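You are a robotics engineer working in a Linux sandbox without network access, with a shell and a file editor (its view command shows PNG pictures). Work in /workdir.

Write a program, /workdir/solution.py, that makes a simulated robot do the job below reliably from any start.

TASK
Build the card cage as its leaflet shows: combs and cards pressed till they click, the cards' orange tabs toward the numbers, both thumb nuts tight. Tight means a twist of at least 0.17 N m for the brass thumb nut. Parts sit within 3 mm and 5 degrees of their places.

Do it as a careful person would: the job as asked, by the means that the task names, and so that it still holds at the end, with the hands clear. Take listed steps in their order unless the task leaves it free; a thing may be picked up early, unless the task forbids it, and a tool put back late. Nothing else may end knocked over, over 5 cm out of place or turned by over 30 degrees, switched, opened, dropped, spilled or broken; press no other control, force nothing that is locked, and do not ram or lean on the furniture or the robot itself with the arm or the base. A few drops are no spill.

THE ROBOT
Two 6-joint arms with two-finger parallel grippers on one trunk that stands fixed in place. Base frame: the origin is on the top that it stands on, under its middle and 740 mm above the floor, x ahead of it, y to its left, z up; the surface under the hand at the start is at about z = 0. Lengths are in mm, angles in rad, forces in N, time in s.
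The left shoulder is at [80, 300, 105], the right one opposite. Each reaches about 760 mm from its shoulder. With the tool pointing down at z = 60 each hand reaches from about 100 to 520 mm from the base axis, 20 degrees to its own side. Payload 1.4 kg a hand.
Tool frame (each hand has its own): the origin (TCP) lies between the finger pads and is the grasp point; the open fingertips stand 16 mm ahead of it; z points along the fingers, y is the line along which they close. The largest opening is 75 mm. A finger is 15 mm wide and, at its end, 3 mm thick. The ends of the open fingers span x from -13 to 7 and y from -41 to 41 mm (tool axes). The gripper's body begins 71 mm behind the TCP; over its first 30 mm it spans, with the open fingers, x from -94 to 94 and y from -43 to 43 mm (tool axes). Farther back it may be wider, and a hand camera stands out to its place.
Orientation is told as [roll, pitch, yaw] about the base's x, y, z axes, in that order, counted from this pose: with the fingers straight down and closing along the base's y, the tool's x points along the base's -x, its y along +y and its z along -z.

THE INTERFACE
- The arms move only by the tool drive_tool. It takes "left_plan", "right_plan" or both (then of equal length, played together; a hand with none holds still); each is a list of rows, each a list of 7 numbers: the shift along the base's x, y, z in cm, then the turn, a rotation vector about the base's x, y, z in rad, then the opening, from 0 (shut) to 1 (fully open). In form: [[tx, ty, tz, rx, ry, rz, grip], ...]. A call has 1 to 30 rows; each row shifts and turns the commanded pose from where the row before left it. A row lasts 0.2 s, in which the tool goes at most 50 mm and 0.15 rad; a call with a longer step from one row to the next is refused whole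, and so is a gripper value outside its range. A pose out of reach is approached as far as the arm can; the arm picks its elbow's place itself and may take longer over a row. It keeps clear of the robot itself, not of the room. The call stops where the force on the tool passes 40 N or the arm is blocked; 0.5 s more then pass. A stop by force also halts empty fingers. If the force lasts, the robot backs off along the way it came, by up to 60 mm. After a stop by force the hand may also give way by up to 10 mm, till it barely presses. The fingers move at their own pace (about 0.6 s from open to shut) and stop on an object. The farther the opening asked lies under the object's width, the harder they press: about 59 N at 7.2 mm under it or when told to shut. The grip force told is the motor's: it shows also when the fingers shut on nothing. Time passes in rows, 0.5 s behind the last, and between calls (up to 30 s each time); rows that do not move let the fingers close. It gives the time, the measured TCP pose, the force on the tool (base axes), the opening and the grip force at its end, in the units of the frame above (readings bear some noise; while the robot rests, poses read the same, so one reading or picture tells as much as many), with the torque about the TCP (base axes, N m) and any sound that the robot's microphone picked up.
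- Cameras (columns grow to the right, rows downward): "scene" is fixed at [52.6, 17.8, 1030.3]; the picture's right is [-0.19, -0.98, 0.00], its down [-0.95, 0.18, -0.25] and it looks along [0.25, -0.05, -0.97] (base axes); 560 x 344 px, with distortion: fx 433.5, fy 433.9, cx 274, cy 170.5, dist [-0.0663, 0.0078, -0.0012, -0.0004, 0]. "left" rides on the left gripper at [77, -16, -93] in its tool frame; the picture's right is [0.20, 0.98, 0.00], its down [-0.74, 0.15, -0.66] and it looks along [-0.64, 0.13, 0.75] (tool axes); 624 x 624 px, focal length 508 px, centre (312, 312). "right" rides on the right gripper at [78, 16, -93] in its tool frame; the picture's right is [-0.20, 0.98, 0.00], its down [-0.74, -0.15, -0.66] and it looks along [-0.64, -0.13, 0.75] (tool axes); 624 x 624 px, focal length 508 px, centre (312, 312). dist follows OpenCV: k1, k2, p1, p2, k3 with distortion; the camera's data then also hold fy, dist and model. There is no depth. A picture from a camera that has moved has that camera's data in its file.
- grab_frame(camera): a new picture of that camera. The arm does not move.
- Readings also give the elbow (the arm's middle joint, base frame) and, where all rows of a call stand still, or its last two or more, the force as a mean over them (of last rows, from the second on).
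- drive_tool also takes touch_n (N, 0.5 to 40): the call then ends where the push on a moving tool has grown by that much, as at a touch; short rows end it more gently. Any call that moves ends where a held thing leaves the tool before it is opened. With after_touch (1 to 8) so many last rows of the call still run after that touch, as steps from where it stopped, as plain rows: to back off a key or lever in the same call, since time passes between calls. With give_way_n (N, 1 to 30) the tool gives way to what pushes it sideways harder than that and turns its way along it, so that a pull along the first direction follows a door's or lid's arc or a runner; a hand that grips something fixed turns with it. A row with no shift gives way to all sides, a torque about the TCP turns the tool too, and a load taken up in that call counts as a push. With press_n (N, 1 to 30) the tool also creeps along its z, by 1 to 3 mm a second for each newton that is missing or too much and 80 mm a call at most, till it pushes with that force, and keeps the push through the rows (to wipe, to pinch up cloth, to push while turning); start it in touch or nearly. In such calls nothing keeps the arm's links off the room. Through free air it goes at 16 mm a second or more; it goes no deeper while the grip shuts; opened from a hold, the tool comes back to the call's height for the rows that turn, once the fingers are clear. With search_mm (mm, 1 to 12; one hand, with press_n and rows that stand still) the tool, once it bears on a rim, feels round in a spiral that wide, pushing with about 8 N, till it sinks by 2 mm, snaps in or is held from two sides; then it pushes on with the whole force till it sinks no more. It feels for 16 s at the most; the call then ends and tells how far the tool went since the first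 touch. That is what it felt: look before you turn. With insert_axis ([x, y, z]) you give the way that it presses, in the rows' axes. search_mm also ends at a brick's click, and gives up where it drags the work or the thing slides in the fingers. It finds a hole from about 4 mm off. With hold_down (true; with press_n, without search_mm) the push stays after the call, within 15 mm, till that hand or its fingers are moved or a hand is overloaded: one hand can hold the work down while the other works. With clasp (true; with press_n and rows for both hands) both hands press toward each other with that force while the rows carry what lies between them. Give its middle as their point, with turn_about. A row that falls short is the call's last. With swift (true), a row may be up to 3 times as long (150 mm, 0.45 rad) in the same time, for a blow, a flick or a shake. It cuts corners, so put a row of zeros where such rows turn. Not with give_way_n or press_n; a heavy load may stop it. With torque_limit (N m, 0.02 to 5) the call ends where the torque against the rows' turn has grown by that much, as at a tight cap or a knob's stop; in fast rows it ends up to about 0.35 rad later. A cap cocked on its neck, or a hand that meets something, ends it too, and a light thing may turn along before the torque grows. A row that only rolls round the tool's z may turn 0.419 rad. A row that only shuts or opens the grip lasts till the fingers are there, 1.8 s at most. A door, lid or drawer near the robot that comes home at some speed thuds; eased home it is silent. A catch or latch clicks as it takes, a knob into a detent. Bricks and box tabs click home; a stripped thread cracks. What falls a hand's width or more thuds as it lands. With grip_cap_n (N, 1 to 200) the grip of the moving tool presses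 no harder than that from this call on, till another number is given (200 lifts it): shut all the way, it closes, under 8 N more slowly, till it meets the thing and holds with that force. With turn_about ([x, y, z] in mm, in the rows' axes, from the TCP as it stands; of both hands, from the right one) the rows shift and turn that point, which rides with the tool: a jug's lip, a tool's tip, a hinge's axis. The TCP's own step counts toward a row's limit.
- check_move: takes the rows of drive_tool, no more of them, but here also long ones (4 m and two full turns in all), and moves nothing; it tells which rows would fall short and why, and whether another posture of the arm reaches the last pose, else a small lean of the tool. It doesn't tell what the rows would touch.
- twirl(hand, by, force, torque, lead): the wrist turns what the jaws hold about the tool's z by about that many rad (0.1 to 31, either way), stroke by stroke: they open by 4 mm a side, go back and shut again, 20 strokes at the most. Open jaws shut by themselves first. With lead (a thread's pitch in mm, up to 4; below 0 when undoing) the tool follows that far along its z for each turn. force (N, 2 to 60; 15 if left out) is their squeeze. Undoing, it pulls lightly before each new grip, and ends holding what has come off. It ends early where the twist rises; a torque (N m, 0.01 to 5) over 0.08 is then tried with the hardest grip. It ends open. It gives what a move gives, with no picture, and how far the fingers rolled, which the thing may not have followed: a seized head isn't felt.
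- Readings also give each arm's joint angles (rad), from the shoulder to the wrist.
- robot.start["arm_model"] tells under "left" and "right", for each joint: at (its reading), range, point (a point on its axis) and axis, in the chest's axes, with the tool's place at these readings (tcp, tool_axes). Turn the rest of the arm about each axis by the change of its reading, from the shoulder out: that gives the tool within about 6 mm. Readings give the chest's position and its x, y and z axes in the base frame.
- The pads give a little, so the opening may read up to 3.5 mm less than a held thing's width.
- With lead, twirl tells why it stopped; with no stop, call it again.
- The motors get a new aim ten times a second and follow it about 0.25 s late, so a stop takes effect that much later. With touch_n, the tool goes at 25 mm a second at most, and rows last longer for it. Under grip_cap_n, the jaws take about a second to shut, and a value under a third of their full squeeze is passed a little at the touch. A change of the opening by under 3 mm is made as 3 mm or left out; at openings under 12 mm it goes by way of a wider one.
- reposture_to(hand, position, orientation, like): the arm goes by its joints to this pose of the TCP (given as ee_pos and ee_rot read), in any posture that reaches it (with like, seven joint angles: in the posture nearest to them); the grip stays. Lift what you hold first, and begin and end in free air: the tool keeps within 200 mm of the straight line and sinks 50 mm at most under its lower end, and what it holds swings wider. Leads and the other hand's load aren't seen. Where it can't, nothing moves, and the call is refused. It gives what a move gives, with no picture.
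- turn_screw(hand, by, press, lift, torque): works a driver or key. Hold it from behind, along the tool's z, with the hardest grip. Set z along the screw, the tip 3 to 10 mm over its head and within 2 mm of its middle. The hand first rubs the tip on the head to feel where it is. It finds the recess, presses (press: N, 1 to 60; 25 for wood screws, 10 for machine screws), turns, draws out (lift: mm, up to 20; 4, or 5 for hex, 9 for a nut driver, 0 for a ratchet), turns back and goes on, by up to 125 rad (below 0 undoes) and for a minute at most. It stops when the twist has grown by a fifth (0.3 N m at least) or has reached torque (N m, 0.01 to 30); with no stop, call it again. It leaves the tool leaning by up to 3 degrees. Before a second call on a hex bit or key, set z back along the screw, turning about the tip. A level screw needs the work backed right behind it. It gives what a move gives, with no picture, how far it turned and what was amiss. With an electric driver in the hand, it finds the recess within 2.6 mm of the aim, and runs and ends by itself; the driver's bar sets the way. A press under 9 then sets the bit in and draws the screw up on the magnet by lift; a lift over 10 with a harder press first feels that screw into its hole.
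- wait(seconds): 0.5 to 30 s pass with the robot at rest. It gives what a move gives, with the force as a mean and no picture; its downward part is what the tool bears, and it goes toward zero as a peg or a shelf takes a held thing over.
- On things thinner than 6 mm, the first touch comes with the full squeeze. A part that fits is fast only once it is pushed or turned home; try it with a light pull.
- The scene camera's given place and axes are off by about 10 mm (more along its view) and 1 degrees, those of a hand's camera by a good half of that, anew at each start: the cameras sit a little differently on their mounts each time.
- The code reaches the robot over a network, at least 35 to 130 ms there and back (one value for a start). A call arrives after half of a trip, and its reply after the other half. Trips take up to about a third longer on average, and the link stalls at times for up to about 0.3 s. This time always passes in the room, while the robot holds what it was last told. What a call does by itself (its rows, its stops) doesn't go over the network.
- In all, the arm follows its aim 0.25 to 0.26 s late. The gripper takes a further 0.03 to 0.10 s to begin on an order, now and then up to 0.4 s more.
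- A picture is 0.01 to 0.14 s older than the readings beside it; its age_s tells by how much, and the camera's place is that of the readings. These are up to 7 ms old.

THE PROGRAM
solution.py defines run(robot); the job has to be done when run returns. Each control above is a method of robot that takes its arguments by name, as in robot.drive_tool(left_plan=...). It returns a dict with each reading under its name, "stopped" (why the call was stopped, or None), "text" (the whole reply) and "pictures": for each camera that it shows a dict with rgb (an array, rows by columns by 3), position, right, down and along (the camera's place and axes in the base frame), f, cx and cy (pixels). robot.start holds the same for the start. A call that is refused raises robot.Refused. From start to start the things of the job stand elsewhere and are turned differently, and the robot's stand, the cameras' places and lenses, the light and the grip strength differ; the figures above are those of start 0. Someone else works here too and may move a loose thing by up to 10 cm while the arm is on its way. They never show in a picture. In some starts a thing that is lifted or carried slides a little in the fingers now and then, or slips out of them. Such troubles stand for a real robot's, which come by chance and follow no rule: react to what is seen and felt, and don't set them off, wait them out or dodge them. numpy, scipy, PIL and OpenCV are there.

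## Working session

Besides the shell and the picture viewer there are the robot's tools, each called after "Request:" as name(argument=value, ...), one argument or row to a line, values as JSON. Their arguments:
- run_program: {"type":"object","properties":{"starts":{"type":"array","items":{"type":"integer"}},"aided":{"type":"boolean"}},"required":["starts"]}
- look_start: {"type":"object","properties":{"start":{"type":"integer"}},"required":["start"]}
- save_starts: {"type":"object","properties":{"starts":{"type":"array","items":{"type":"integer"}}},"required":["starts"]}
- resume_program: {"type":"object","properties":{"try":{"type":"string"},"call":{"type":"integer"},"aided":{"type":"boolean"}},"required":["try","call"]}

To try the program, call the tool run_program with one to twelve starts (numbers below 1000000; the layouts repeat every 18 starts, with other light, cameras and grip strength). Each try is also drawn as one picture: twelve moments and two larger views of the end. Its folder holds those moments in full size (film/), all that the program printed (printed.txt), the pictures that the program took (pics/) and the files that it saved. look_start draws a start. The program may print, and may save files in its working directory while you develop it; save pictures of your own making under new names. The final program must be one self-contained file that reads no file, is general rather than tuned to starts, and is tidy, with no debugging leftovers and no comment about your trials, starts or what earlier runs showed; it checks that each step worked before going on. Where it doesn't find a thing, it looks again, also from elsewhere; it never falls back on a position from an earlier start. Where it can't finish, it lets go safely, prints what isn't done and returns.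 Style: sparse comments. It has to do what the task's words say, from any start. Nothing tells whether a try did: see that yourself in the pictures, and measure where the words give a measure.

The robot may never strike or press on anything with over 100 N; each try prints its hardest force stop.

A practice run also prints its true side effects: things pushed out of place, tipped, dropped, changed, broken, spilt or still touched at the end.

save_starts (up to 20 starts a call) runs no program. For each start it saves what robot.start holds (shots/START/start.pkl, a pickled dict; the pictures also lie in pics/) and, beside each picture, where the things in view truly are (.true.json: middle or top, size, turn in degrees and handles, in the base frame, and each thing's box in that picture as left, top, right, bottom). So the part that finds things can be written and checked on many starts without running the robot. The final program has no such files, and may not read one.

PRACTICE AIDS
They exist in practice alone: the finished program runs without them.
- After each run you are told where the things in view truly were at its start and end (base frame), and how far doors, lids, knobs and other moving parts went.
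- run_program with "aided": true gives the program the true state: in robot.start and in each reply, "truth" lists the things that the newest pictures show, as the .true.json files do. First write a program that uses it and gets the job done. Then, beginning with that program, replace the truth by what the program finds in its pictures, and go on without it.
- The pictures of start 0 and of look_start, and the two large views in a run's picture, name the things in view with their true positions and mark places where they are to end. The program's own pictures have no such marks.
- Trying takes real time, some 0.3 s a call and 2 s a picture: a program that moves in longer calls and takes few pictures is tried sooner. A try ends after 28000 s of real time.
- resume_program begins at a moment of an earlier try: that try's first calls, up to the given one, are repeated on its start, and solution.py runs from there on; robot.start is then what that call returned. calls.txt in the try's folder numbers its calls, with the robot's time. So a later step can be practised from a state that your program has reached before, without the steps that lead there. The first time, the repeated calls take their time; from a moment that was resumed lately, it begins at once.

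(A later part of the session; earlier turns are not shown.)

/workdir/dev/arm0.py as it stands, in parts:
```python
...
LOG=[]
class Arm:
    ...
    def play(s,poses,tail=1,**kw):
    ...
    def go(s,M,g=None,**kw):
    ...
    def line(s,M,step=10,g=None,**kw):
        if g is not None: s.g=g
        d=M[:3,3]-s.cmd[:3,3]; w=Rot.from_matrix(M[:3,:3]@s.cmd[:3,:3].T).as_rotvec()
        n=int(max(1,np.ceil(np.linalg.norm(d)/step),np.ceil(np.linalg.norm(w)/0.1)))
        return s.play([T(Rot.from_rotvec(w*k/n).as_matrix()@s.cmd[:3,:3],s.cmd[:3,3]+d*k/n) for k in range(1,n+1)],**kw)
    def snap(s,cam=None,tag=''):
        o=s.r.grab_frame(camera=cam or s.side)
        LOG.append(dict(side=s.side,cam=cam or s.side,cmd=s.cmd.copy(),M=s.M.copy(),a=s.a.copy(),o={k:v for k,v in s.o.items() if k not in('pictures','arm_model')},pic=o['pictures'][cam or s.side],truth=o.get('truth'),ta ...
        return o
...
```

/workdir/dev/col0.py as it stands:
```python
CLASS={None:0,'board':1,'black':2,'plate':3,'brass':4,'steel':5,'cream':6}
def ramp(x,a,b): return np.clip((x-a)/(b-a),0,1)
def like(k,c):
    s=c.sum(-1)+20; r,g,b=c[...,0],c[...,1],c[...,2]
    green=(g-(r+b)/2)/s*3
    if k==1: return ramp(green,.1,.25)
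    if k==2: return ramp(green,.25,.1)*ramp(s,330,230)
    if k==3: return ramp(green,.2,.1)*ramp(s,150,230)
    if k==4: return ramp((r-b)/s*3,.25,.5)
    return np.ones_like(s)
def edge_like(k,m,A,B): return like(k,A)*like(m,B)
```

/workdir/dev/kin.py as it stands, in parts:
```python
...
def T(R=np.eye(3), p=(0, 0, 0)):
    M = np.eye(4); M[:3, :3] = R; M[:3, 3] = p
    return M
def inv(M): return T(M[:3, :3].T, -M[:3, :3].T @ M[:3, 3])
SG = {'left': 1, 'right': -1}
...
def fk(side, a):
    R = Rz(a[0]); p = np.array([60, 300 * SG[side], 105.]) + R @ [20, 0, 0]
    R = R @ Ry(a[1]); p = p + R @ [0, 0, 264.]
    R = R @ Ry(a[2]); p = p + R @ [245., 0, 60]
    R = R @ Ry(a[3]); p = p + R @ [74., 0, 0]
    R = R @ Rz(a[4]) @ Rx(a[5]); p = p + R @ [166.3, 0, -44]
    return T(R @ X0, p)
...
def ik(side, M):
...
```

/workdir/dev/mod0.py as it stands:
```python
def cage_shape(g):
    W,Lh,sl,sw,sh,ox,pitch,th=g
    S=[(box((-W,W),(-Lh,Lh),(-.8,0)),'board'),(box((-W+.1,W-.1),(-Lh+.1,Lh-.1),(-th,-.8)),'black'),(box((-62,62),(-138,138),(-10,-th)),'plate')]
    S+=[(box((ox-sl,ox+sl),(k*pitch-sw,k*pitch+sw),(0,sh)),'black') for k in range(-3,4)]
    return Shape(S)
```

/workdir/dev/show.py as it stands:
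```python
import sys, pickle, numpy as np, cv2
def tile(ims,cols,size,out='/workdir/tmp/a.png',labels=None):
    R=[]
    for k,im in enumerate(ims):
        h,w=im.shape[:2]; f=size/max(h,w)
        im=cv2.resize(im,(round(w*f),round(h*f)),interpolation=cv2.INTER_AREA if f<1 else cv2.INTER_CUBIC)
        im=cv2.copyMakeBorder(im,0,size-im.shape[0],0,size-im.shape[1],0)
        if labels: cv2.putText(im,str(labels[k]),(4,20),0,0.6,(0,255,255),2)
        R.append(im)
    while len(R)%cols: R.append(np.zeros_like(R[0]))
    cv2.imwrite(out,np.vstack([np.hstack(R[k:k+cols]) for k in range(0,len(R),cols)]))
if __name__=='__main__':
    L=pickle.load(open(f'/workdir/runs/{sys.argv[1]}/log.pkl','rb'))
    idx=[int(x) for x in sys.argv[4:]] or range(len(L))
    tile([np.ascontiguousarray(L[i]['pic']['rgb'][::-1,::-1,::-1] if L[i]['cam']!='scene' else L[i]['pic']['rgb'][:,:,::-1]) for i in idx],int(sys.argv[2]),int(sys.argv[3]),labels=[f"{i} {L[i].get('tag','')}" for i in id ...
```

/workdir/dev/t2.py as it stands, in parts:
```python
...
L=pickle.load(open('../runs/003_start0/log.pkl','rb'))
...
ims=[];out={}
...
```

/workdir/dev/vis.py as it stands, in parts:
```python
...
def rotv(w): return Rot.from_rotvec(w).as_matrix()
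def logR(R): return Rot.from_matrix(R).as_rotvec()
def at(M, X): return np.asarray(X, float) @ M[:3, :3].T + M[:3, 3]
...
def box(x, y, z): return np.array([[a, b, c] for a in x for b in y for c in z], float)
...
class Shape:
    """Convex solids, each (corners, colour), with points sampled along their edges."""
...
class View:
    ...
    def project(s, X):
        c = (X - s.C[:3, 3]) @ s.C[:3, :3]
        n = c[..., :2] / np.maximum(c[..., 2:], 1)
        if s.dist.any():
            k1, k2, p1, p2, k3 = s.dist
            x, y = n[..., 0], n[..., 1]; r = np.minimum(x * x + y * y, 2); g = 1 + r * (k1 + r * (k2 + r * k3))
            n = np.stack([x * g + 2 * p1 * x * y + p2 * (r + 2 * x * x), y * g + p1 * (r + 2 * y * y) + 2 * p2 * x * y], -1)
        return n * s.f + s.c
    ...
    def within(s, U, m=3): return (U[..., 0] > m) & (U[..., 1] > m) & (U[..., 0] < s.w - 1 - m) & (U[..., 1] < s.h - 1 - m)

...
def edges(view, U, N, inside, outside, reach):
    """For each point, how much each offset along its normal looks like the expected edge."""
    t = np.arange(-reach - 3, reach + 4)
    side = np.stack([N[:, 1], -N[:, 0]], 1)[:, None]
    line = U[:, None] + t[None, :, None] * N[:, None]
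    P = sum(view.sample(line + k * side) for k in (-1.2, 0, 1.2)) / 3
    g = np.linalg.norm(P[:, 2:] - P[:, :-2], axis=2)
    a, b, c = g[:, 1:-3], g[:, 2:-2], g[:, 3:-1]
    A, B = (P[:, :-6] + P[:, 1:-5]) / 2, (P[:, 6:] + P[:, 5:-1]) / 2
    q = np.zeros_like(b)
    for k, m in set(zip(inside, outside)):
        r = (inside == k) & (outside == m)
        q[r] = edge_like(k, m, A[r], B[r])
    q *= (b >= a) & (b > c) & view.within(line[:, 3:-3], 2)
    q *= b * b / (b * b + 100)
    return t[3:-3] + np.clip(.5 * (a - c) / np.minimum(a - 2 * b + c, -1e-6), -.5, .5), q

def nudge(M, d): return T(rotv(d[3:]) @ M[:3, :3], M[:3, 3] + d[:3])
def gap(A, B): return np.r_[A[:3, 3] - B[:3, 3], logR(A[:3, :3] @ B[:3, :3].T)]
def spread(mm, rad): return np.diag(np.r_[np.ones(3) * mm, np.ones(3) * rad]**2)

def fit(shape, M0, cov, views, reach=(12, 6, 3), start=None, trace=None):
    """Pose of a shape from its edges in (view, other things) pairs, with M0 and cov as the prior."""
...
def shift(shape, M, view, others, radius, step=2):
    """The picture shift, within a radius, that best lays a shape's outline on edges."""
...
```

View /workdir/tmp/a.png

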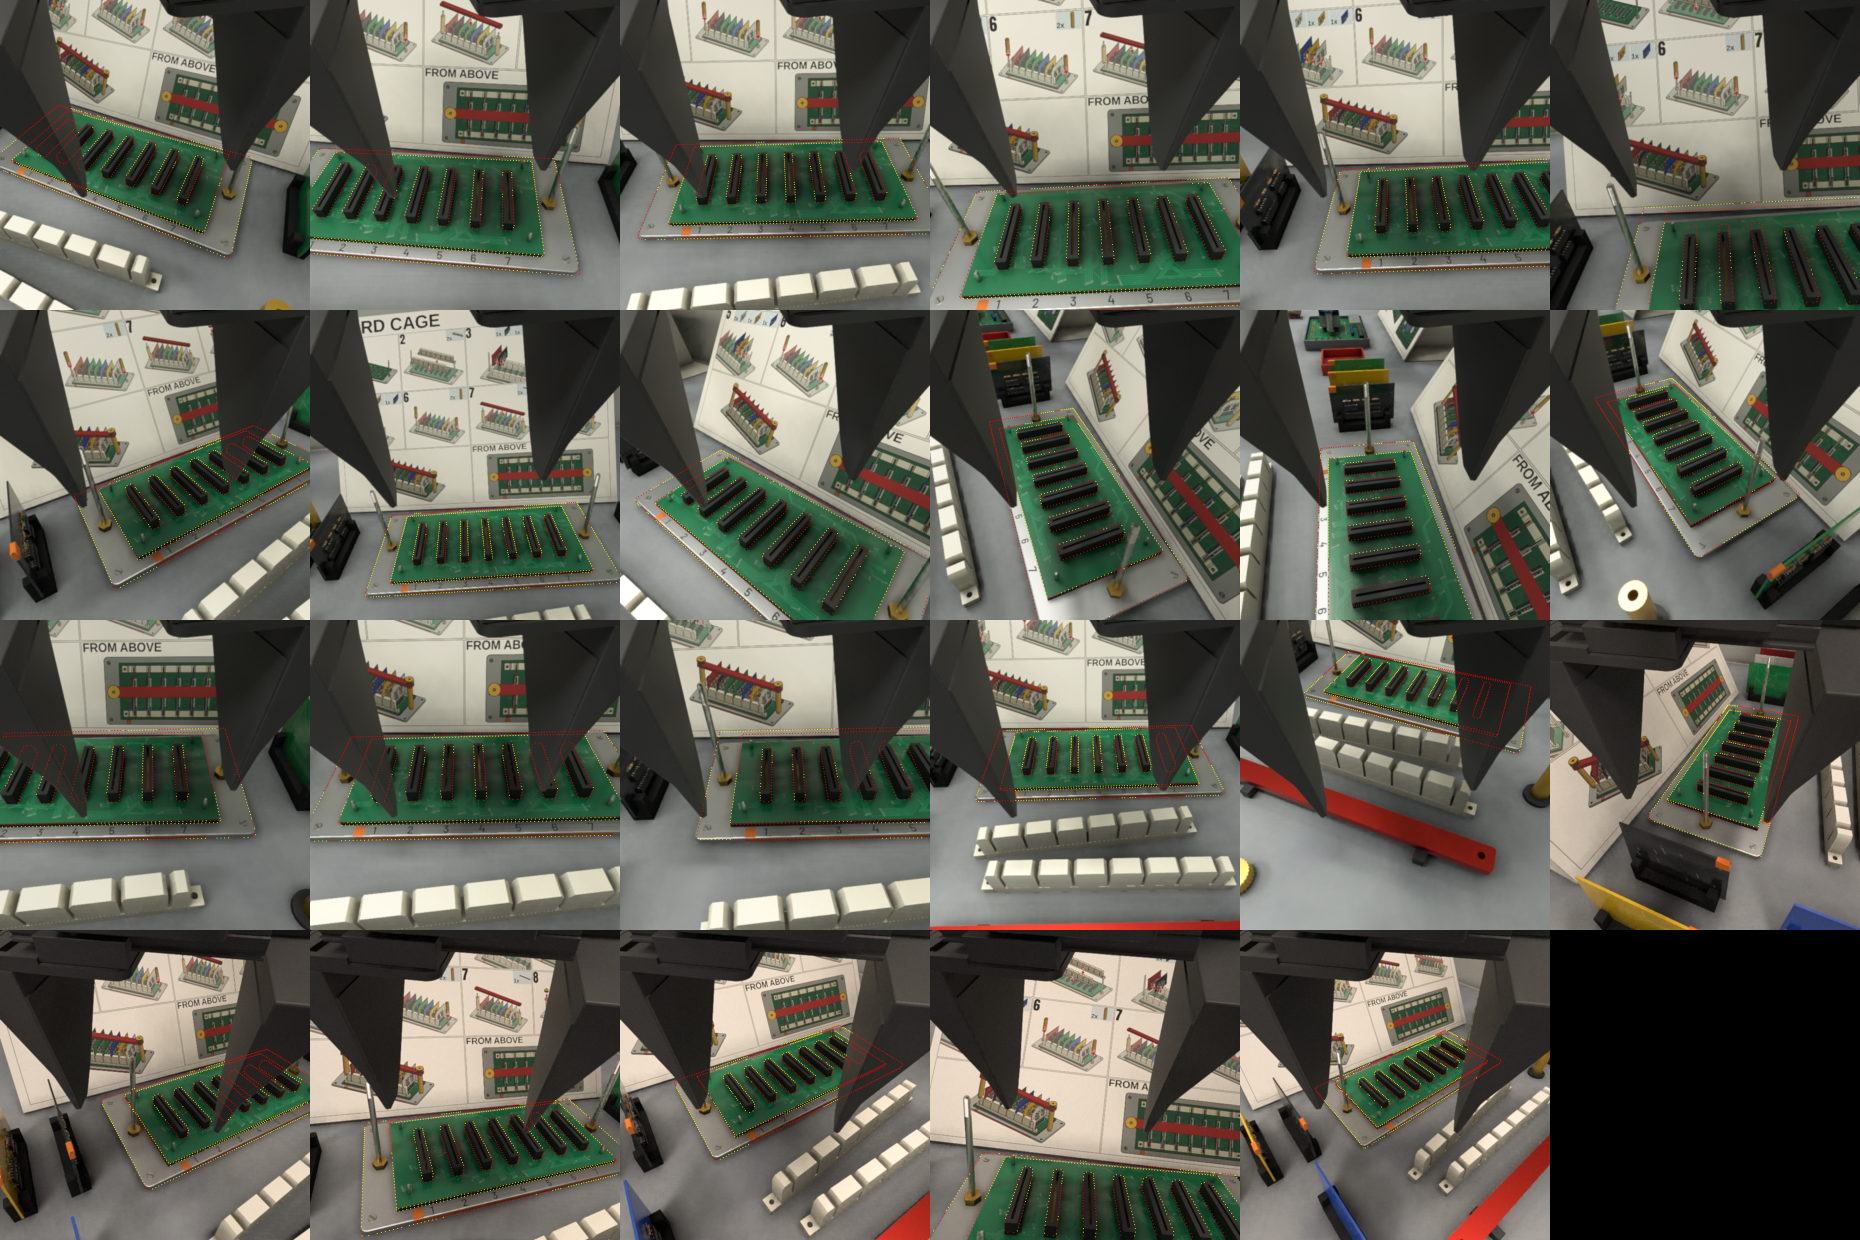

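```bash
cd /workdir/dev; cat >> t2.py <<'EOF'
cv2.imwrite('../tmp/a.png',np.vstack([ims[3][700:1248],ims[18][560:1100]]))
im=L[4]['pic']['rgb'][::-1,::-1]; print(im[480,262:312:2].T)
EOF
python3 t2.py | tail -3
```

```text
[[46 43 41 41 41 37 41 43 47 48 49 37 38 51 49 47 47 48 34 22 23 26 29 33 35]
 [93 86 83 84 86 82 78 58 47 48 49 34 31 43 47 47 47 49 38 32 35 39 44 51 57]
 [65 60 58 58 60 56 56 47 45 46 46 28 14 26 40 45 45 46 33 24 26 28 32 38 41]]
```

View /workdir/tmp/a.png

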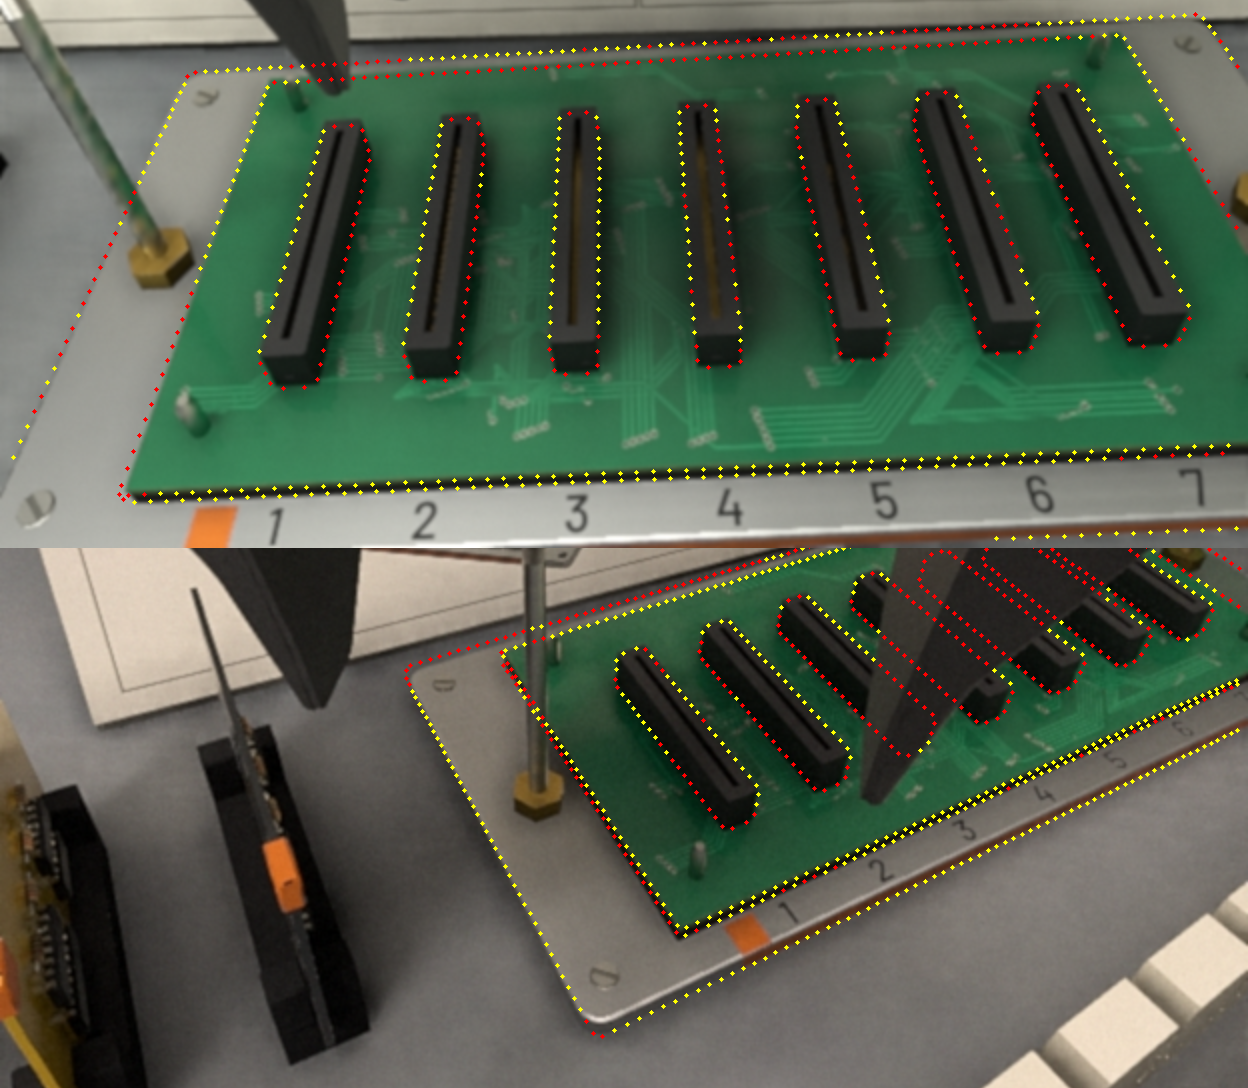

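```bash
cd /workdir/dev; python3 - <<'EOF'
import re
s=open('vis.py').read()
old=s[s.index("    g = np.linalg.norm(P[:, 2:] - P[:, :-2], axis=2)"):s.index("def nudge")]
new='''    g = np.einsum('ntc,nc->nt', P[:, :-2] - P[:, 2:], CONTRAST[inside, outside])
    g = np.where(outside[:, None] < 0, np.linalg.norm(P[:, :-2] - P[:, 2:], axis=2) * .6, g)
    a, b, c = g[:, 1:-3], g[:, 2:-2], g[:, 3:-1]
    A, B = (P[:, :-6] + P[:, 1:-5]) / 2, (P[:, 6:] + P[:, 5:-1]) / 2
    q = np.zeros_like(b)
    for k, m in set(zip(inside, outside)):
        r = (inside == k) & (outside == m)
        q[r] = edge_like(k, m, A[r], B[r])
    q *= (b >= a) & (b > c) & (b > 0) & view.within(line[:, 3:-3], 2)
    q *= b * b / (b * b + 25)
    return t[3:-3] + np.clip(.5 * (a - c) / np.minimum(a - 2 * b + c, -1e-6), -.5, .5), q

'''
s=s.replace(old,new); open('vis.py','w').write(s)
EOF
cat > col0.py <<'EOF'
CLASS={None:0,'board':1,'black':2,'plate':3,'brass':4,'steel':5,'cream':6}
NOM=np.array([[1,1,1],[40,105,70],[40,40,40],[140,140,140],[150,115,40],[140,140,140],[200,195,170]],float)
d=NOM[:,None]-NOM[None]; d=d-.85*d.mean(2,keepdims=True); CONTRAST=d/(np.linalg.norm(d,axis=2,keepdims=True)+1e-9)
def ramp(x,a,b): return np.clip((x-a)/(b-a),0,1)
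def like(k,c):
    s=c.sum(-1)+20; r,g,b=c[...,0],c[...,1],c[...,2]
    green=(g-(r+b)/2)/s*3
    if k==1: return ramp(green,.1,.25)
    if k==2: return ramp(green,.25,.1)*ramp(s,330,230)
    if k==3: return ramp(green,.2,.1)*ramp(s,150,230)
    if k==4: return ramp((r-b)/s*3,.25,.5)
    return np.ones_like(s)
def edge_like(k,m,A,B): return like(k,A)*like(m,B)*(k!=3)
EOF
cat > refine.py <<'EOF'
from scipy.optimize import least_squares
def bind(shape):
    "for each sample: (solid, va, vb, fraction)"
    out=[]
    for P,t in zip(shape.P,shape.tan):
        found=None
        for k,(V,_) in enumerate(shape.solids):
            d=V-P; al=d@t; on=np.nonzero(np.linalg.norm(d-al[:,None]*t,axis=1)<1e-4)[0]
            lo=[j for j in on if al[j]<0]; hi=[j for j in on if al[j]>0]
            if lo and hi: found=(k,lo[0],hi[0],-al[lo[0]]/(al[hi[0]]-al[lo[0]])); break
        out.append(found)
    return out
def refine(make,g,free,items,rounds=3,reach=(6,3),cov=None):
    "make(g)->solids; items: list of [M,[(view,others)..]]"
    g=np.array(g,float)
    for it in range(rounds):
        sh=Shape(make(g)); bd=bind(sh); key={tuple(p):k for k,p in enumerate(sh.P)}
        def pts(g):
            S=make(g); return np.array([S[k][0][a]*(1-f)+S[k][0][b]*f for k,a,b,f in bd])
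        dP=[(pts(g+np.eye(len(g))[j]*.01)-sh.P)/.01 for j in free]
        H=np.eye(len(free))*1e-2; b=np.zeros(len(free)); allr=[]
        for item in items:
            tr={}; M,_,share,n=fit(sh,item[0],spread(15,.08) if cov is None else cov,item[1],reach=reach,trace=tr); item[0]=M
            Js=[];rs=[]
            for view,_ in item[1]:
                if id(view) not in tr: continue
                V,N,r,w,P=tr[id(view)]; idx=[key[tuple(p)] for p in P]; X=at(M,P)
                G=np.stack([((view.project(X+.1*e)-view.project(X))*N).sum(1)*10 for e in np.eye(3)],1)
                J=np.hstack([G,np.cross(X-M[:3,3],G),np.stack([(d[idx]@M[:3,:3].T*G).sum(1) for d in dP],1)])
                Js.append(J*np.sqrt(w)[:,None]); rs.append(r*np.sqrt(w)); allr+=list(r[w>.5])
            if not Js: continue
            J=np.vstack(Js); r=np.concatenate(rs); A=J.T@J; c=J.T@r
            K=np.linalg.inv(A[:6,:6]+np.linalg.inv(spread(15,.08) if cov is None else cov))
            H+=A[6:,6:]-A[6:,:6]@K@A[:6,6:]; b+=c[6:]-A[6:,:6]@K@c[:6]
        g[free]+=np.linalg.solve(H,b); print(it,g,len(allr),np.std(allr).round(3))
    print('sd',np.sqrt(np.diag(np.linalg.inv(H)))*.5)
    return g
def draw(view,tr,flip=True):
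    im=view.pic['rgb'][:,:,::-1].copy(); im=cv2.resize(im,None,fx=2,fy=2)
    if id(view) in tr:
        V,N,r,w,P=tr[id(view)]
        for v,k in zip(V,w): cv2.circle(im,tuple(np.rint(v*2+.5).astype(int)),2,(0,255,255) if k>.5 else (255,0,255),-1)
    return np.ascontiguousarray(im[::-1,::-1]) if flip else im
def camT(p): return T(Rot.from_matrix(np.array([p['right'],p['down'],p['along']]).T).as_matrix(),p['position'])
EOF
cat > t2.py <<'EOF'
import pickle,time
exec(''.join(open(f).read() for f in ('kin.py','col0.py','vis.py','refine.py')))
from show import tile
np.set_printoptions(precision=2,suppress=True,linewidth=200)
L=pickle.load(open('../runs/003_start0/log.pkl','rb'))
def mk(g):
    W,Lh,sl,sw,sh,ox,pitch,th,t0=g
    S=[(box((-W,W),(-Lh,Lh),(-t0,0)),'board'),(box((-W+.1,W-.1),(-Lh+.1,Lh-.1),(-th,-t0)),'black'),(box((-62,62),(-138,138),(-10,-th)),'plate')]
    S+=[(box((ox-sl,ox+sl),(k*pitch-sw,k*pitch+sw),(0,sh)),'black') for k in range(-3,4)]
    return S
g=[52,112,29.2,4.2,11,-4,28,4,.8]
cage=Shape(mk(g)); B=T(p=[418,-110,10])
items=[];I=[1,2,3,4,5,6,7,8,9,10,11,12,13,14,15,16,27,28,29,30,31,32]
for i in I:
    e=L[i]; C=camT(e['pic']); v=View(e['pic'],C)
    v.C=T(rotv(np.radians([1.5,-3,-.4])),[0,0,0])@T(p=-C[:3,3])@C; v.C[:3,3]=C[:3,3]+[-7,7,-9]
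    if i>20: v.C=T(rotv(np.radians([-1.3,-1,1]))@C[:3,:3],C[:3,3]+[-9,-3,-2])
    s,sc=shift(cage,B,v,[],30)
    v.C=v.C@T(rotv(np.array([s[1],-s[0],0])/508))
    M,cov,share,n=fit(cage,B,spread(15,.08),[(v,[])],reach=(12,8,6,3)); items.append([M,[(v,[])]])
g=refine(mk,g,[0,1,2,3,4,5,7,8],items,rounds=5)
cage=Shape(mk(g)); ims=[]; out={}
for i,(M,vs) in zip(I,items):
    tr={}; v=vs[0][0]; M,cov,share,n=fit(cage,M,spread(15,.08),vs,reach=(4,3),trace=tr); C=camT(L[i]['pic'])
    Ct=B@inv(M)@v.C; out[i]=Ct; ims.append(draw(v,tr))
    print(i,round(share,2),n,Ct[:3,3]-C[:3,3],np.degrees(logR(Ct[:3,:3]@C[:3,:3].T)),np.sqrt(np.diag(cov))[:3])
pickle.dump(out,open('../tmp/ct.pkl','wb'))
cv2.imwrite('../tmp/a.png',np.vstack([ims[3][700:1248],ims[17][560:1100]]))
EOF
python3 t2.py
```

```text
0 [ 51.74 111.88  29.22   4.4   11.87  -3.95  28.     5.9    1.15] 6447 0.506
1 [ 51.75 111.87  29.23   4.42  12.    -3.94  28.     5.97   1.09] 7897 0.193
2 [ 51.75 111.86  29.23   4.43  12.01  -3.94  28.     5.96   1.07] 7926 0.181
3 [ 51.76 111.87  29.21   4.42  12.03  -3.95  28.     5.95   1.06] 8032 0.183
4 [ 51.76 111.87  29.22   4.42  12.03  -3.95  28.     5.96   1.06] 8035 0.181
sd [0.03 0.02 0.02 0.01 0.03 0.03 0.07 0.07]
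1 0.4 900 [-6.8   6.05 -7.75] [ 1.13 -2.7  -0.31] [0.21 0.12 0.27]
2 0.49 823 [-5.35  5.85 -7.52] [ 1.19 -2.77 -0.52] [0.12 0.06 0.16]
3 0.49 890 [-6.72  8.48 -8.05] [ 1.54 -2.82 -0.29] [0.14 0.07 0.16]
4 0.58 772 [-5.74  8.4  -6.71] [ 1.49 -2.68 -0.34] [0.09 0.06 0.13]
5 0.54 707 [-6.58  9.34 -7.94] [ 1.78 -2.68 -0.29] [0.16 0.06 0.19]
6 0.52 429 [-5.37  9.4  -6.41] [ 1.62 -2.57 -0.35] [0.28 0.05 0.22]
7 0.44 891 [-6.18 10.12 -8.39] [ 1.9  -3.3  -0.42] [0.25 0.19 0.27]
8 0.58 908 [-6.75 10.85 -6.61] [ 1.86 -2.78 -0.48] [0.19 0.07 0.21]
9 0.45 798 [-5.87  6.23 -5.42] [ 0.88 -2.33 -0.38] [0.11 0.08 0.17]
10 0.41 849 [-6.71  5.83 -3.34] [ 0.36 -2.23 -0.29] [0.1  0.18 0.23]
11 0.47 638 [-8.    6.12 -2.46] [ 0.26 -2.27 -0.39] [0.08 0.19 0.27]
12 0.32 928 [-6.76  4.44 -4.05] [ 0.27 -2.32 -0.38] [0.22 0.35 0.35]
13 0.43 717 [-6.12  5.83 -8.52] [ 1.06 -3.17 -0.49] [0.17 0.06 0.18]
14 0.45 850 [-6.82  7.46 -8.81] [ 1.53 -3.08 -0.33] [0.13 0.06 0.13]
15 0.47 657 [-7.69  8.64 -9.22] [ 1.77 -2.94 -0.35] [0.18 0.06 0.18]
16 0.47 912 [ -7.99   9.5  -10.49] [ 1.63 -3.25 -0.64] [0.28 0.07 0.24]
27 0.38 762 [-10.32  -0.82   3.77] [-0.58 -0.84  1.01] [0.17 0.48 0.38]
28 0.35 883 [-9.46 -6.02  3.41] [-0.54 -0.53  1.24] [0.28 0.34 0.37]
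29 0.53 891 [-10.78  -7.17   2.91] [-0.84 -0.41  0.97] [0.18 0.1  0.19]
30 0.39 945 [-10.8   -6.37   2.63] [-0.42 -0.78  1.4 ] [0.35 0.27 0.36]
31 0.58 551 [-9.8  -8.35  2.95] [-1.09 -0.2   0.97] [0.23 0.05 0.13]
32 0.37 945 [-12.54  -6.53   3.46] [-0.47 -0.82  1.1 ] [0.47 0.47 0.53]
```

View /workdir/tmp/a.png

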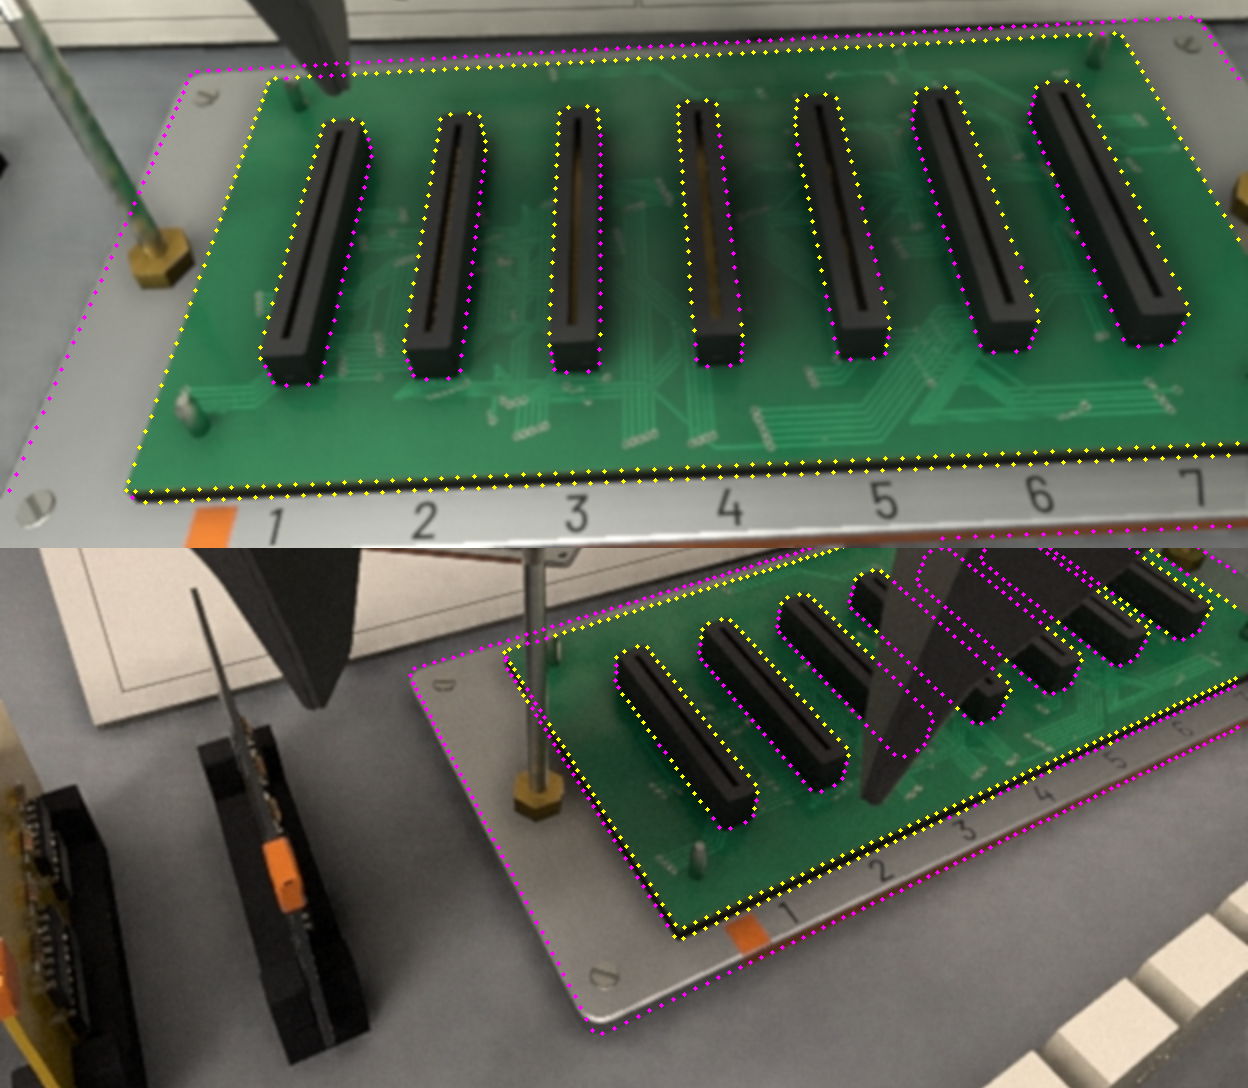

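```bash
cd /workdir/dev; cat > t3.py <<'EOF'
import pickle,time
exec(''.join(open(f).read() for f in ('kin.py','col0.py','vis.py','refine.py')))
np.set_printoptions(precision=2,suppress=True,linewidth=200)
L=pickle.load(open('../runs/003_start0/log.pkl','rb')); CT=pickle.load(open('../tmp/ct.pkl','rb'))
for side in ('right',):
    I=[i for i in CT if L[i]['side']==side]
    Cs=[inv(L[i]['M'])@camT(L[i]['pic']) for i in I]; print(np.array([c[:3,3] for c in Cs]).std(0)); Cm=Cs[0]
    def res(x,show=False):
        r=[]
        for i in I:
            a=ik(side,L[i]['M'])[0]
            C=T(p=x[12:15])@fk(side,a+x[:6])@Cm@T(rotv(x[9:12]),x[6:9])
            d=gap(inv(C)@T(p=[418,-110,10]),inv(CT[i])@T(p=[418,-110,10]))
            if show: print(i,a,CT[i][:3,:3]@d[:3],np.degrees(CT[i][:3,:3]@d[3:]),np.sign(a-ik(side,L[i-1]['M'])[0]))
            r+=list(d[:3]/.5)+list(d[3:]/.004)
        return np.r_[r,x[:6]/.04,x[6:9]/5,x[9:12]/.01,x[12:15]/[.5,.5,2]]
    s=least_squares(res,np.zeros(15)); res(s.x,True); print(np.degrees(s.x[:6]),s.x[6:9],np.degrees(s.x[9:12]),s.x[12:])
EOF
python3 t3.py
```

```text
[0.26 0.26 0.17]
1 [ 0.39  0.22 -0.04  1.38  0.   -0.22] [-0.63  0.52  1.19] [ 0.05 -0.05  0.06] [ 1.  1. -1. -1.  1.  1.]
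2 [ 0.4   0.36 -0.18  1.36  0.    0.09] [ 0.18 -1.77  0.53] [ 0.1   0.03 -0.2 ] [ 1.  1. -1. -1. -1.  1.]
3 [ 0.57  0.35 -0.18  1.36 -0.01  0.36] [-0.76  0.85 -0.22] [-0.01  0.03  0.08] [ 1. -1. -1. -1. -1.  1.]
4 [ 0.52  0.42 -0.29  1.3  -0.04  0.33] [-0.36 -0.29  0.09] [0.03 0.17 0.05] [-1.  1. -1. -1. -1. -1.]
5 [ 0.67  0.44 -0.32  1.31 -0.06  0.46] [-0.33  0.25 -0.95] [-0.15  0.08  0.03] [ 1.  1. -1.  1. -1.  1.]
6 [ 0.62  0.49 -0.39  1.22 -0.11  0.41] [ 0.39 -1.23 -0.41] [-0.28  0.17 -0.05] [-1.  1. -1. -1. -1. -1.]
7 [ 0.78  0.46 -0.35  1.37 -0.17  1.06] [-0.27 -0.42 -2.2 ] [-0.03 -0.31 -0.18] [ 1. -1.  1.  1. -1.  1.]
8 [ 0.67  0.11 -0.18  1.41 -0.12  0.46] [-0.92  1.08  1.56] [-0.18 -0.06 -0.21] [-1. -1.  1.  1.  1. -1.]
9 [ 0.43  0.32 -0.16  1.28  0.06 -0.45] [ 0.68 -0.64  0.75] [-0.45 -0.1  -0.03] [-1.  1.  1. -1.  1. -1.]
10 [ 0.33  0.35 -0.19  1.38  0.05 -1.07] [-0.53  0.88  0.16] [-0.39 -0.31  0.01] [-1.  1. -1.  1. -1. -1.]
11 [ 0.44  0.49 -0.41  1.44  0.08 -1.15] [-0.64  0.42 -0.65] [-0.69 -0.46 -0.11] [ 1.  1. -1.  1.  1. -1.]
12 [ 0.25  0.21  0.02  1.35  0.   -0.95] [-0.67  0.23  0.78] [-0.33 -0.12 -0.01] [-1. -1.  1. -1. -1.  1.]
13 [0.38 0.3  0.05 1.23 0.   0.18] [ 0.48 -1.54  0.58] [ 0.04 -0.22 -0.17] [ 1.  1.  1. -1. -1.  1.]
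14 [ 0.55  0.42 -0.12  1.27  0.    0.35] [ 0.42  0.16 -0.4 ] [ 0.2  -0.19 -0.08] [ 1.  1. -1.  1. -1.  1.]
15 [ 0.69  0.53 -0.28  1.28 -0.02  0.48] [ 0.44  0.38 -1.61] [-0.05 -0.28  0.  ] [ 1.  1. -1.  1. -1.  1.]
16 [ 0.69  0.17  0.01  1.38 -0.    0.49] [0.34 0.86 0.53] [-0.12 -0.58 -0.35] [ 1. -1.  1.  1.  1.  1.]
[ 1.   -0.97  2.06 -3.53 -0.81  1.34] [ 1.68  0.57 -5.55] [-0.4   0.53  0.5 ] [-2.17 -0.27 -4.33]
```

```bash
cd /workdir; python3 -c "
import json,glob,pickle
for i in range(18):
    for c in ('scene','left','right'):
        for t in json.load(open(f'shots/{i}/pics/000_{c}.true.json'))['things']:
            if 'leaf' in t['name'] or (i==15 and c=='scene' and ('comb' in t['name'] or 'open' in t['name'])): print(i,c,t)
L=pickle.load(open('runs/002_start0/log.pkl','rb'))
n=set()
for s,a,o in L:
    for t in o['truth']:
        if t['name'] not in n: n.add(t['name']); print(t)
" | cut -c1-260
```

```text
1 scene {'name': 'leaflet', 'centre': [619.0, -167.0, 133.0], 'size': [420.0, 193.0, 265.0], 'yaw': -91.0, 'tilt': 0, 'foot_top_z': [0.0, 265.0], 'box': [186, 70, 283, 175]}
1 left {'name': 'leaflet', 'centre': [619.0, -167.0, 133.0], 'size': [420.0, 193.0, 265.0], 'yaw': -91.0, 'tilt': 0, 'foot_top_z': [0.0, 265.0]}
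1 right {'name': 'leaflet', 'centre': [619.0, -167.0, 133.0], 'size': [420.0, 193.0, 265.0], 'yaw': -91.0, 'tilt': 0, 'foot_top_z': [0.0, 265.0], 'box': [221, 272, 624, 624]}
3 scene {'name': 'leaflet', 'centre': [527.0, -60.0, 133.0], 'size': [420.0, 193.0, 265.0], 'yaw': -90.0, 'tilt': 0, 'foot_top_z': [0.0, 265.0], 'box': [139, 24, 288, 165]}
3 left {'name': 'leaflet', 'centre': [527.0, -60.0, 133.0], 'size': [420.0, 193.0, 265.0], 'yaw': -90.0, 'tilt': 0, 'foot_top_z': [0.0, 265.0], 'box': [0, 321, 6, 347]}
3 right {'name': 'leaflet', 'centre': [527.0, -60.0, 133.0], 'size': [420.0, 193.0, 265.0], 'yaw': -90.0, 'tilt': 0, 'foot_top_z': [0.0, 265.0], 'box': [376, 147, 624, 624]}
15 scene {'name': 'guide comb', 'centre': [500.0, -124.0, 6.0], 'size': [212.0, 12.0, 35.0], 'yaw': -90.0, 'tilt': 90, 'foot_top_z': [0.0, 12.0], 'box': [294, 143, 360, 159]}
15 scene {'name': 'guide comb', 'centre': [127.0, 12.0, 6.0], 'size': [212.0, 12.0, 35.0], 'yaw': 94.0, 'tilt': 90, 'foot_top_z': [0.0, 12.0], 'box': [230, 254, 322, 273]}
15 scene {'name': 'open console', 'centre': [388.0, 580.0, 42.0], 'size': [230.0, 156.0, 83.0], 'yaw': -90.0, 'tilt': 0, 'foot_top_z': [0.0, 83.0], 'box': [55, 142, 146, 183]}
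{'name': 'spacer pillar', 'centre': [303.0, -270.0, 38.0], 'size': [15.0, 15.0, 68.0], 'yaw': -90.0, 'tilt': 0, 'foot_top_z': [4.0, 72.0]}
{'name': 'locking bar', 'centre': [217.0, -104.0, 13.0], 'size': [268.0, 20.0, 8.0], 'yaw': -90.0, 'tilt': 0, 'foot_top_z': [9.0, 17.0]}
{'name': 'guide comb', 'centre': [302.0, -95.0, 18.0], 'size': [212.0, 12.0, 35.0], 'yaw': -85.0, 'tilt': 0, 'foot_top_z': [0.0, 35.0]}
{'name': 'power card', 'centre': [418.0, -391.0, 37.0], 'size': [6.0, 88.0, 63.0], 'yaw': -90.0, 'tilt': 1, 'foot_top_z': [5.0, 68.0]}
{'name': 'processor card', 'centre': [418.0, 79.0, 37.0], 'size': [6.0, 88.0, 63.0], 'yaw': -90.0, 'tilt': 1, 'foot_top_z': [5.0, 68.0]}
{'name': 'memory card', 'centre': [418.0, 169.0, 37.0], 'size': [6.0, 88.0, 63.0], 'yaw': -90.0, 'tilt': 1, 'foot_top_z': [5.0, 68.0]}
{'name': 'video card', 'centre': [288.0, 89.0, 37.0], 'size': [6.0, 88.0, 63.0], 'yaw': -90.0, 'tilt': 1, 'foot_top_z': [5.0, 68.0]}
{'name': 'sound card', 'centre': [418.0, 124.0, 37.0], 'size': [6.0, 88.0, 63.0], 'yaw': -90.0, 'tilt': 1, 'foot_top_z': [5.0, 68.0]}
{'name': 'port card', 'centre': [418.0, -346.0, 37.0], 'size': [6.0, 88.0, 63.0], 'yaw': -90.0, 'tilt': 1, 'foot_top_z': [5.0, 68.0]}
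{'name': 'brass thumb nut', 'centre': [240.0, -363.0, 7.0], 'size': [25.0, 25.0, 13.0], 'yaw': 34.0, 'tilt': 0, 'foot_top_z': [0.0, 13.0]}
{'name': 'scrap tray', 'centre': [398.0, 315.0, 11.0], 'size': [90.0, 90.0, 22.0], 'yaw': -90.0, 'tilt': 0, 'foot_top_z': [0.0, 22.0]}
{'name': 'cooling fan', 'centre': [374.0, 530.0, 62.0], 'size': [132.0, 50.0, 15.0], 'yaw': -90.0, 'tilt': 0, 'foot_top_z': [55.0, 70.0]}
{'name': 'leaflet', 'centre': [583.0, -101.0, 133.0], 'size': [420.0, 193.0, 265.0], 'yaw': -93.0, 'tilt': 0, 'foot_top_z': [0.0, 265.0]}
```

```bash
cd /workdir; cat > dev/e2.py <<'EOF'
def look(side,cam_to,target,dist,rng=None):
    pass
def run(robot):
    a=Arm(robot,'right'); b=Arm(robot,'left')
    rng=np.random.default_rng(1)
    for arm in (a,b):
        s=SG[arm.side]
        arm.go(P([300,260*s,140],[0,0,0]))
        for g in (1,.8,.6,.4,.2,0):
            arm.g=g; arm.play([],tail=4); arm.snap(tag=f'g{g}')
        arm.g=1
    a.go(P([300,-200,200],[0.6,-0.3,1.2])); a.go(P([300,-130,190],[0.75,-0.1,1.4]))
    for p,r,g in (([300,60,150],[0,-.15,0],1),([300,60,150],[0,-.15,0],0),([300,60,150],[0,-.15,-1.4],1),([300,60,150],[0,-.15,-1.4],.2),([300,100,120],[0,-.1,-2.],.5),([300,100,120],[0,-.1,.7],.5)):
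        b.go(P(p,r),g=g,tail=3); a.snap(tag='other'); LOG[-1]['other']=b.M.copy()
    b.go(P([300,260,140],[0,0,0]),g=1)
    a.go(P([300,-200,170],[0,-.15,0.3]))
    for arm,N in ((a,42),(b,26)):
        n=0
        while n<N:
            p=np.array([rng.uniform(230,420),rng.uniform(-300,0) if arm is a else rng.uniform(-100,120),rng.uniform(130,230)])
            r=[rng.uniform(-.6,.6),rng.uniform(-.7,.3),rng.uniform(-1.8,1.8)]
            M=P(p,r)
            if ik(arm.side,M)[1]<.08: continue
            C=M@T(np.eye(3),[78,-16*SG[arm.side],-93]); al=M[:3,:3]@np.array([-.64,.13*SG[arm.side],.75]); dn=M[:3,:3]@np.array([-.74,.15*SG[arm.side],-.66])
            v=np.array([418,-110,14])-C[:3,3]; d=np.linalg.norm(v)
            aim=al-.22*dn; aim/=np.linalg.norm(aim)
            if v@aim/d<.975 or d>330 or C[2,3]<150 or M[2,2]>-.72: continue
            n+=1; arm.go(M); arm.snap(tag='cal')
        M=P([340,-150,150],[0,-.15,.4]) if arm is a else P([340,0,150],[0,-.25,-.7])
        q=ik(arm.side,M)[0]; arm.go(M)
        if arm is a:
          for j in range(6):
            for sg in (1,-1):
                arm.go(fk(arm.side,q+np.eye(6)[j]*sg*.06)); arm.go(M); arm.snap(tag=f'h{j}{sg}')
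        arm.go(P([300,260*SG[arm.side],140],[0,0,0]))
    pickle.dump(LOG,open('log.pkl','wb'))
EOF
cat dev/kin.py dev/arm0.py dev/e2.py > solution.py
```

```text
(no output)
```

Request:
run_program(
  starts=[5],
  aided=true,
)

```text
start 5: the program ran to its end; ended at 277 s after 216 calls; force stops 0; side effects: none; picture: runs/004_start5/film.png
truly, at the start (base frame, mm): spacer pillar middle [303.0, -270.0, 38.0], turned -90.0 degrees; spacer pillar middle [303.0, -325.0, 38.0], turned -90.0 degrees; locking bar middle [197.0, -133.0, 12.0], turned -99.0 degrees; guide comb middle [325.0, 223.0, 6.0], turned -175.0 degrees; guide comb middle [260.0, -116.0, 18.0], turned -86.0 degrees; power card middle [418.0, -391.0, 37.0], turned -90.0 degrees; processor card middle [418.0, 79.0, 37.0], turned -90.0 degrees; memory card middle [418.0, 169.0, 37.0], turned -90.0 degrees; memory card middle [418.0, -301.0, 37.0], turned -90.0 degrees; video card middle [288.0, 89.0, 37.0], turned -90.0 degrees; sound card middle [418.0, 124.0, 37.0], turned -90.0 degrees; port card middle [418.0, -346.0, 37.0], turned -90.0 degrees; brass thumb nut middle [296.0, 38.0, 7.0], turned -67.0 degrees; brass thumb nut middle [340.0, -409.0, 7.0], turned -46.0 degrees; scrap tray middle [398.0, 315.0, 11.0], turned -90.0 degrees; steel thumb nut middle [374.0, 474.0, 76.0], turned -90.0 degrees
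truly, at the end (base frame, mm): spacer pillar middle [303.0, -270.0, 38.0], turned -90.0 degrees; spacer pillar middle [303.0, -325.0, 38.0], turned -90.0 degrees; locking bar middle [197.0, -133.0, 12.0], turned -99.0 degrees; guide comb middle [325.0, 223.0, 6.0], turned -175.0 degrees; guide comb middle [260.0, -116.0, 18.0], turned -86.0 degrees; power card middle [418.0, -391.0, 37.0], turned -90.0 degrees; processor card middle [418.0, 79.0, 37.0], turned -90.0 degrees; memory card middle [418.0, 169.0, 37.0], turned -90.0 degrees; memory card middle [418.0, -301.0, 37.0], turned -90.0 degrees; video card middle [288.0, 89.0, 37.0], turned -90.0 degrees; sound card middle [418.0, 124.0, 37.0], turned -90.0 degrees; port card middle [418.0, -346.0, 37.0], turned -90.0 degrees; brass thumb nut middle [296.0, 38.0, 7.0], turned -67.0 degrees; brass thumb nut middle [340.0, -409.0, 7.0], turned -46.0 degrees; scrap tray middle [398.0, 315.0, 11.0], turned -90.0 degrees; steel thumb nut middle [374.0, 474.0, 76.0], turned -90.0 degrees
unreachable [ 300. -200.  200.] -0.4561503845747177
unreachable [ 300. -130.  190.] -0.7323783123837233
```

```bash
cd /workdir; ls runs; python3 dev/show.py 004_start5 3 600 12 13 14 15 16 17
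```

```text
002_start0
003_start0
004_start5
```

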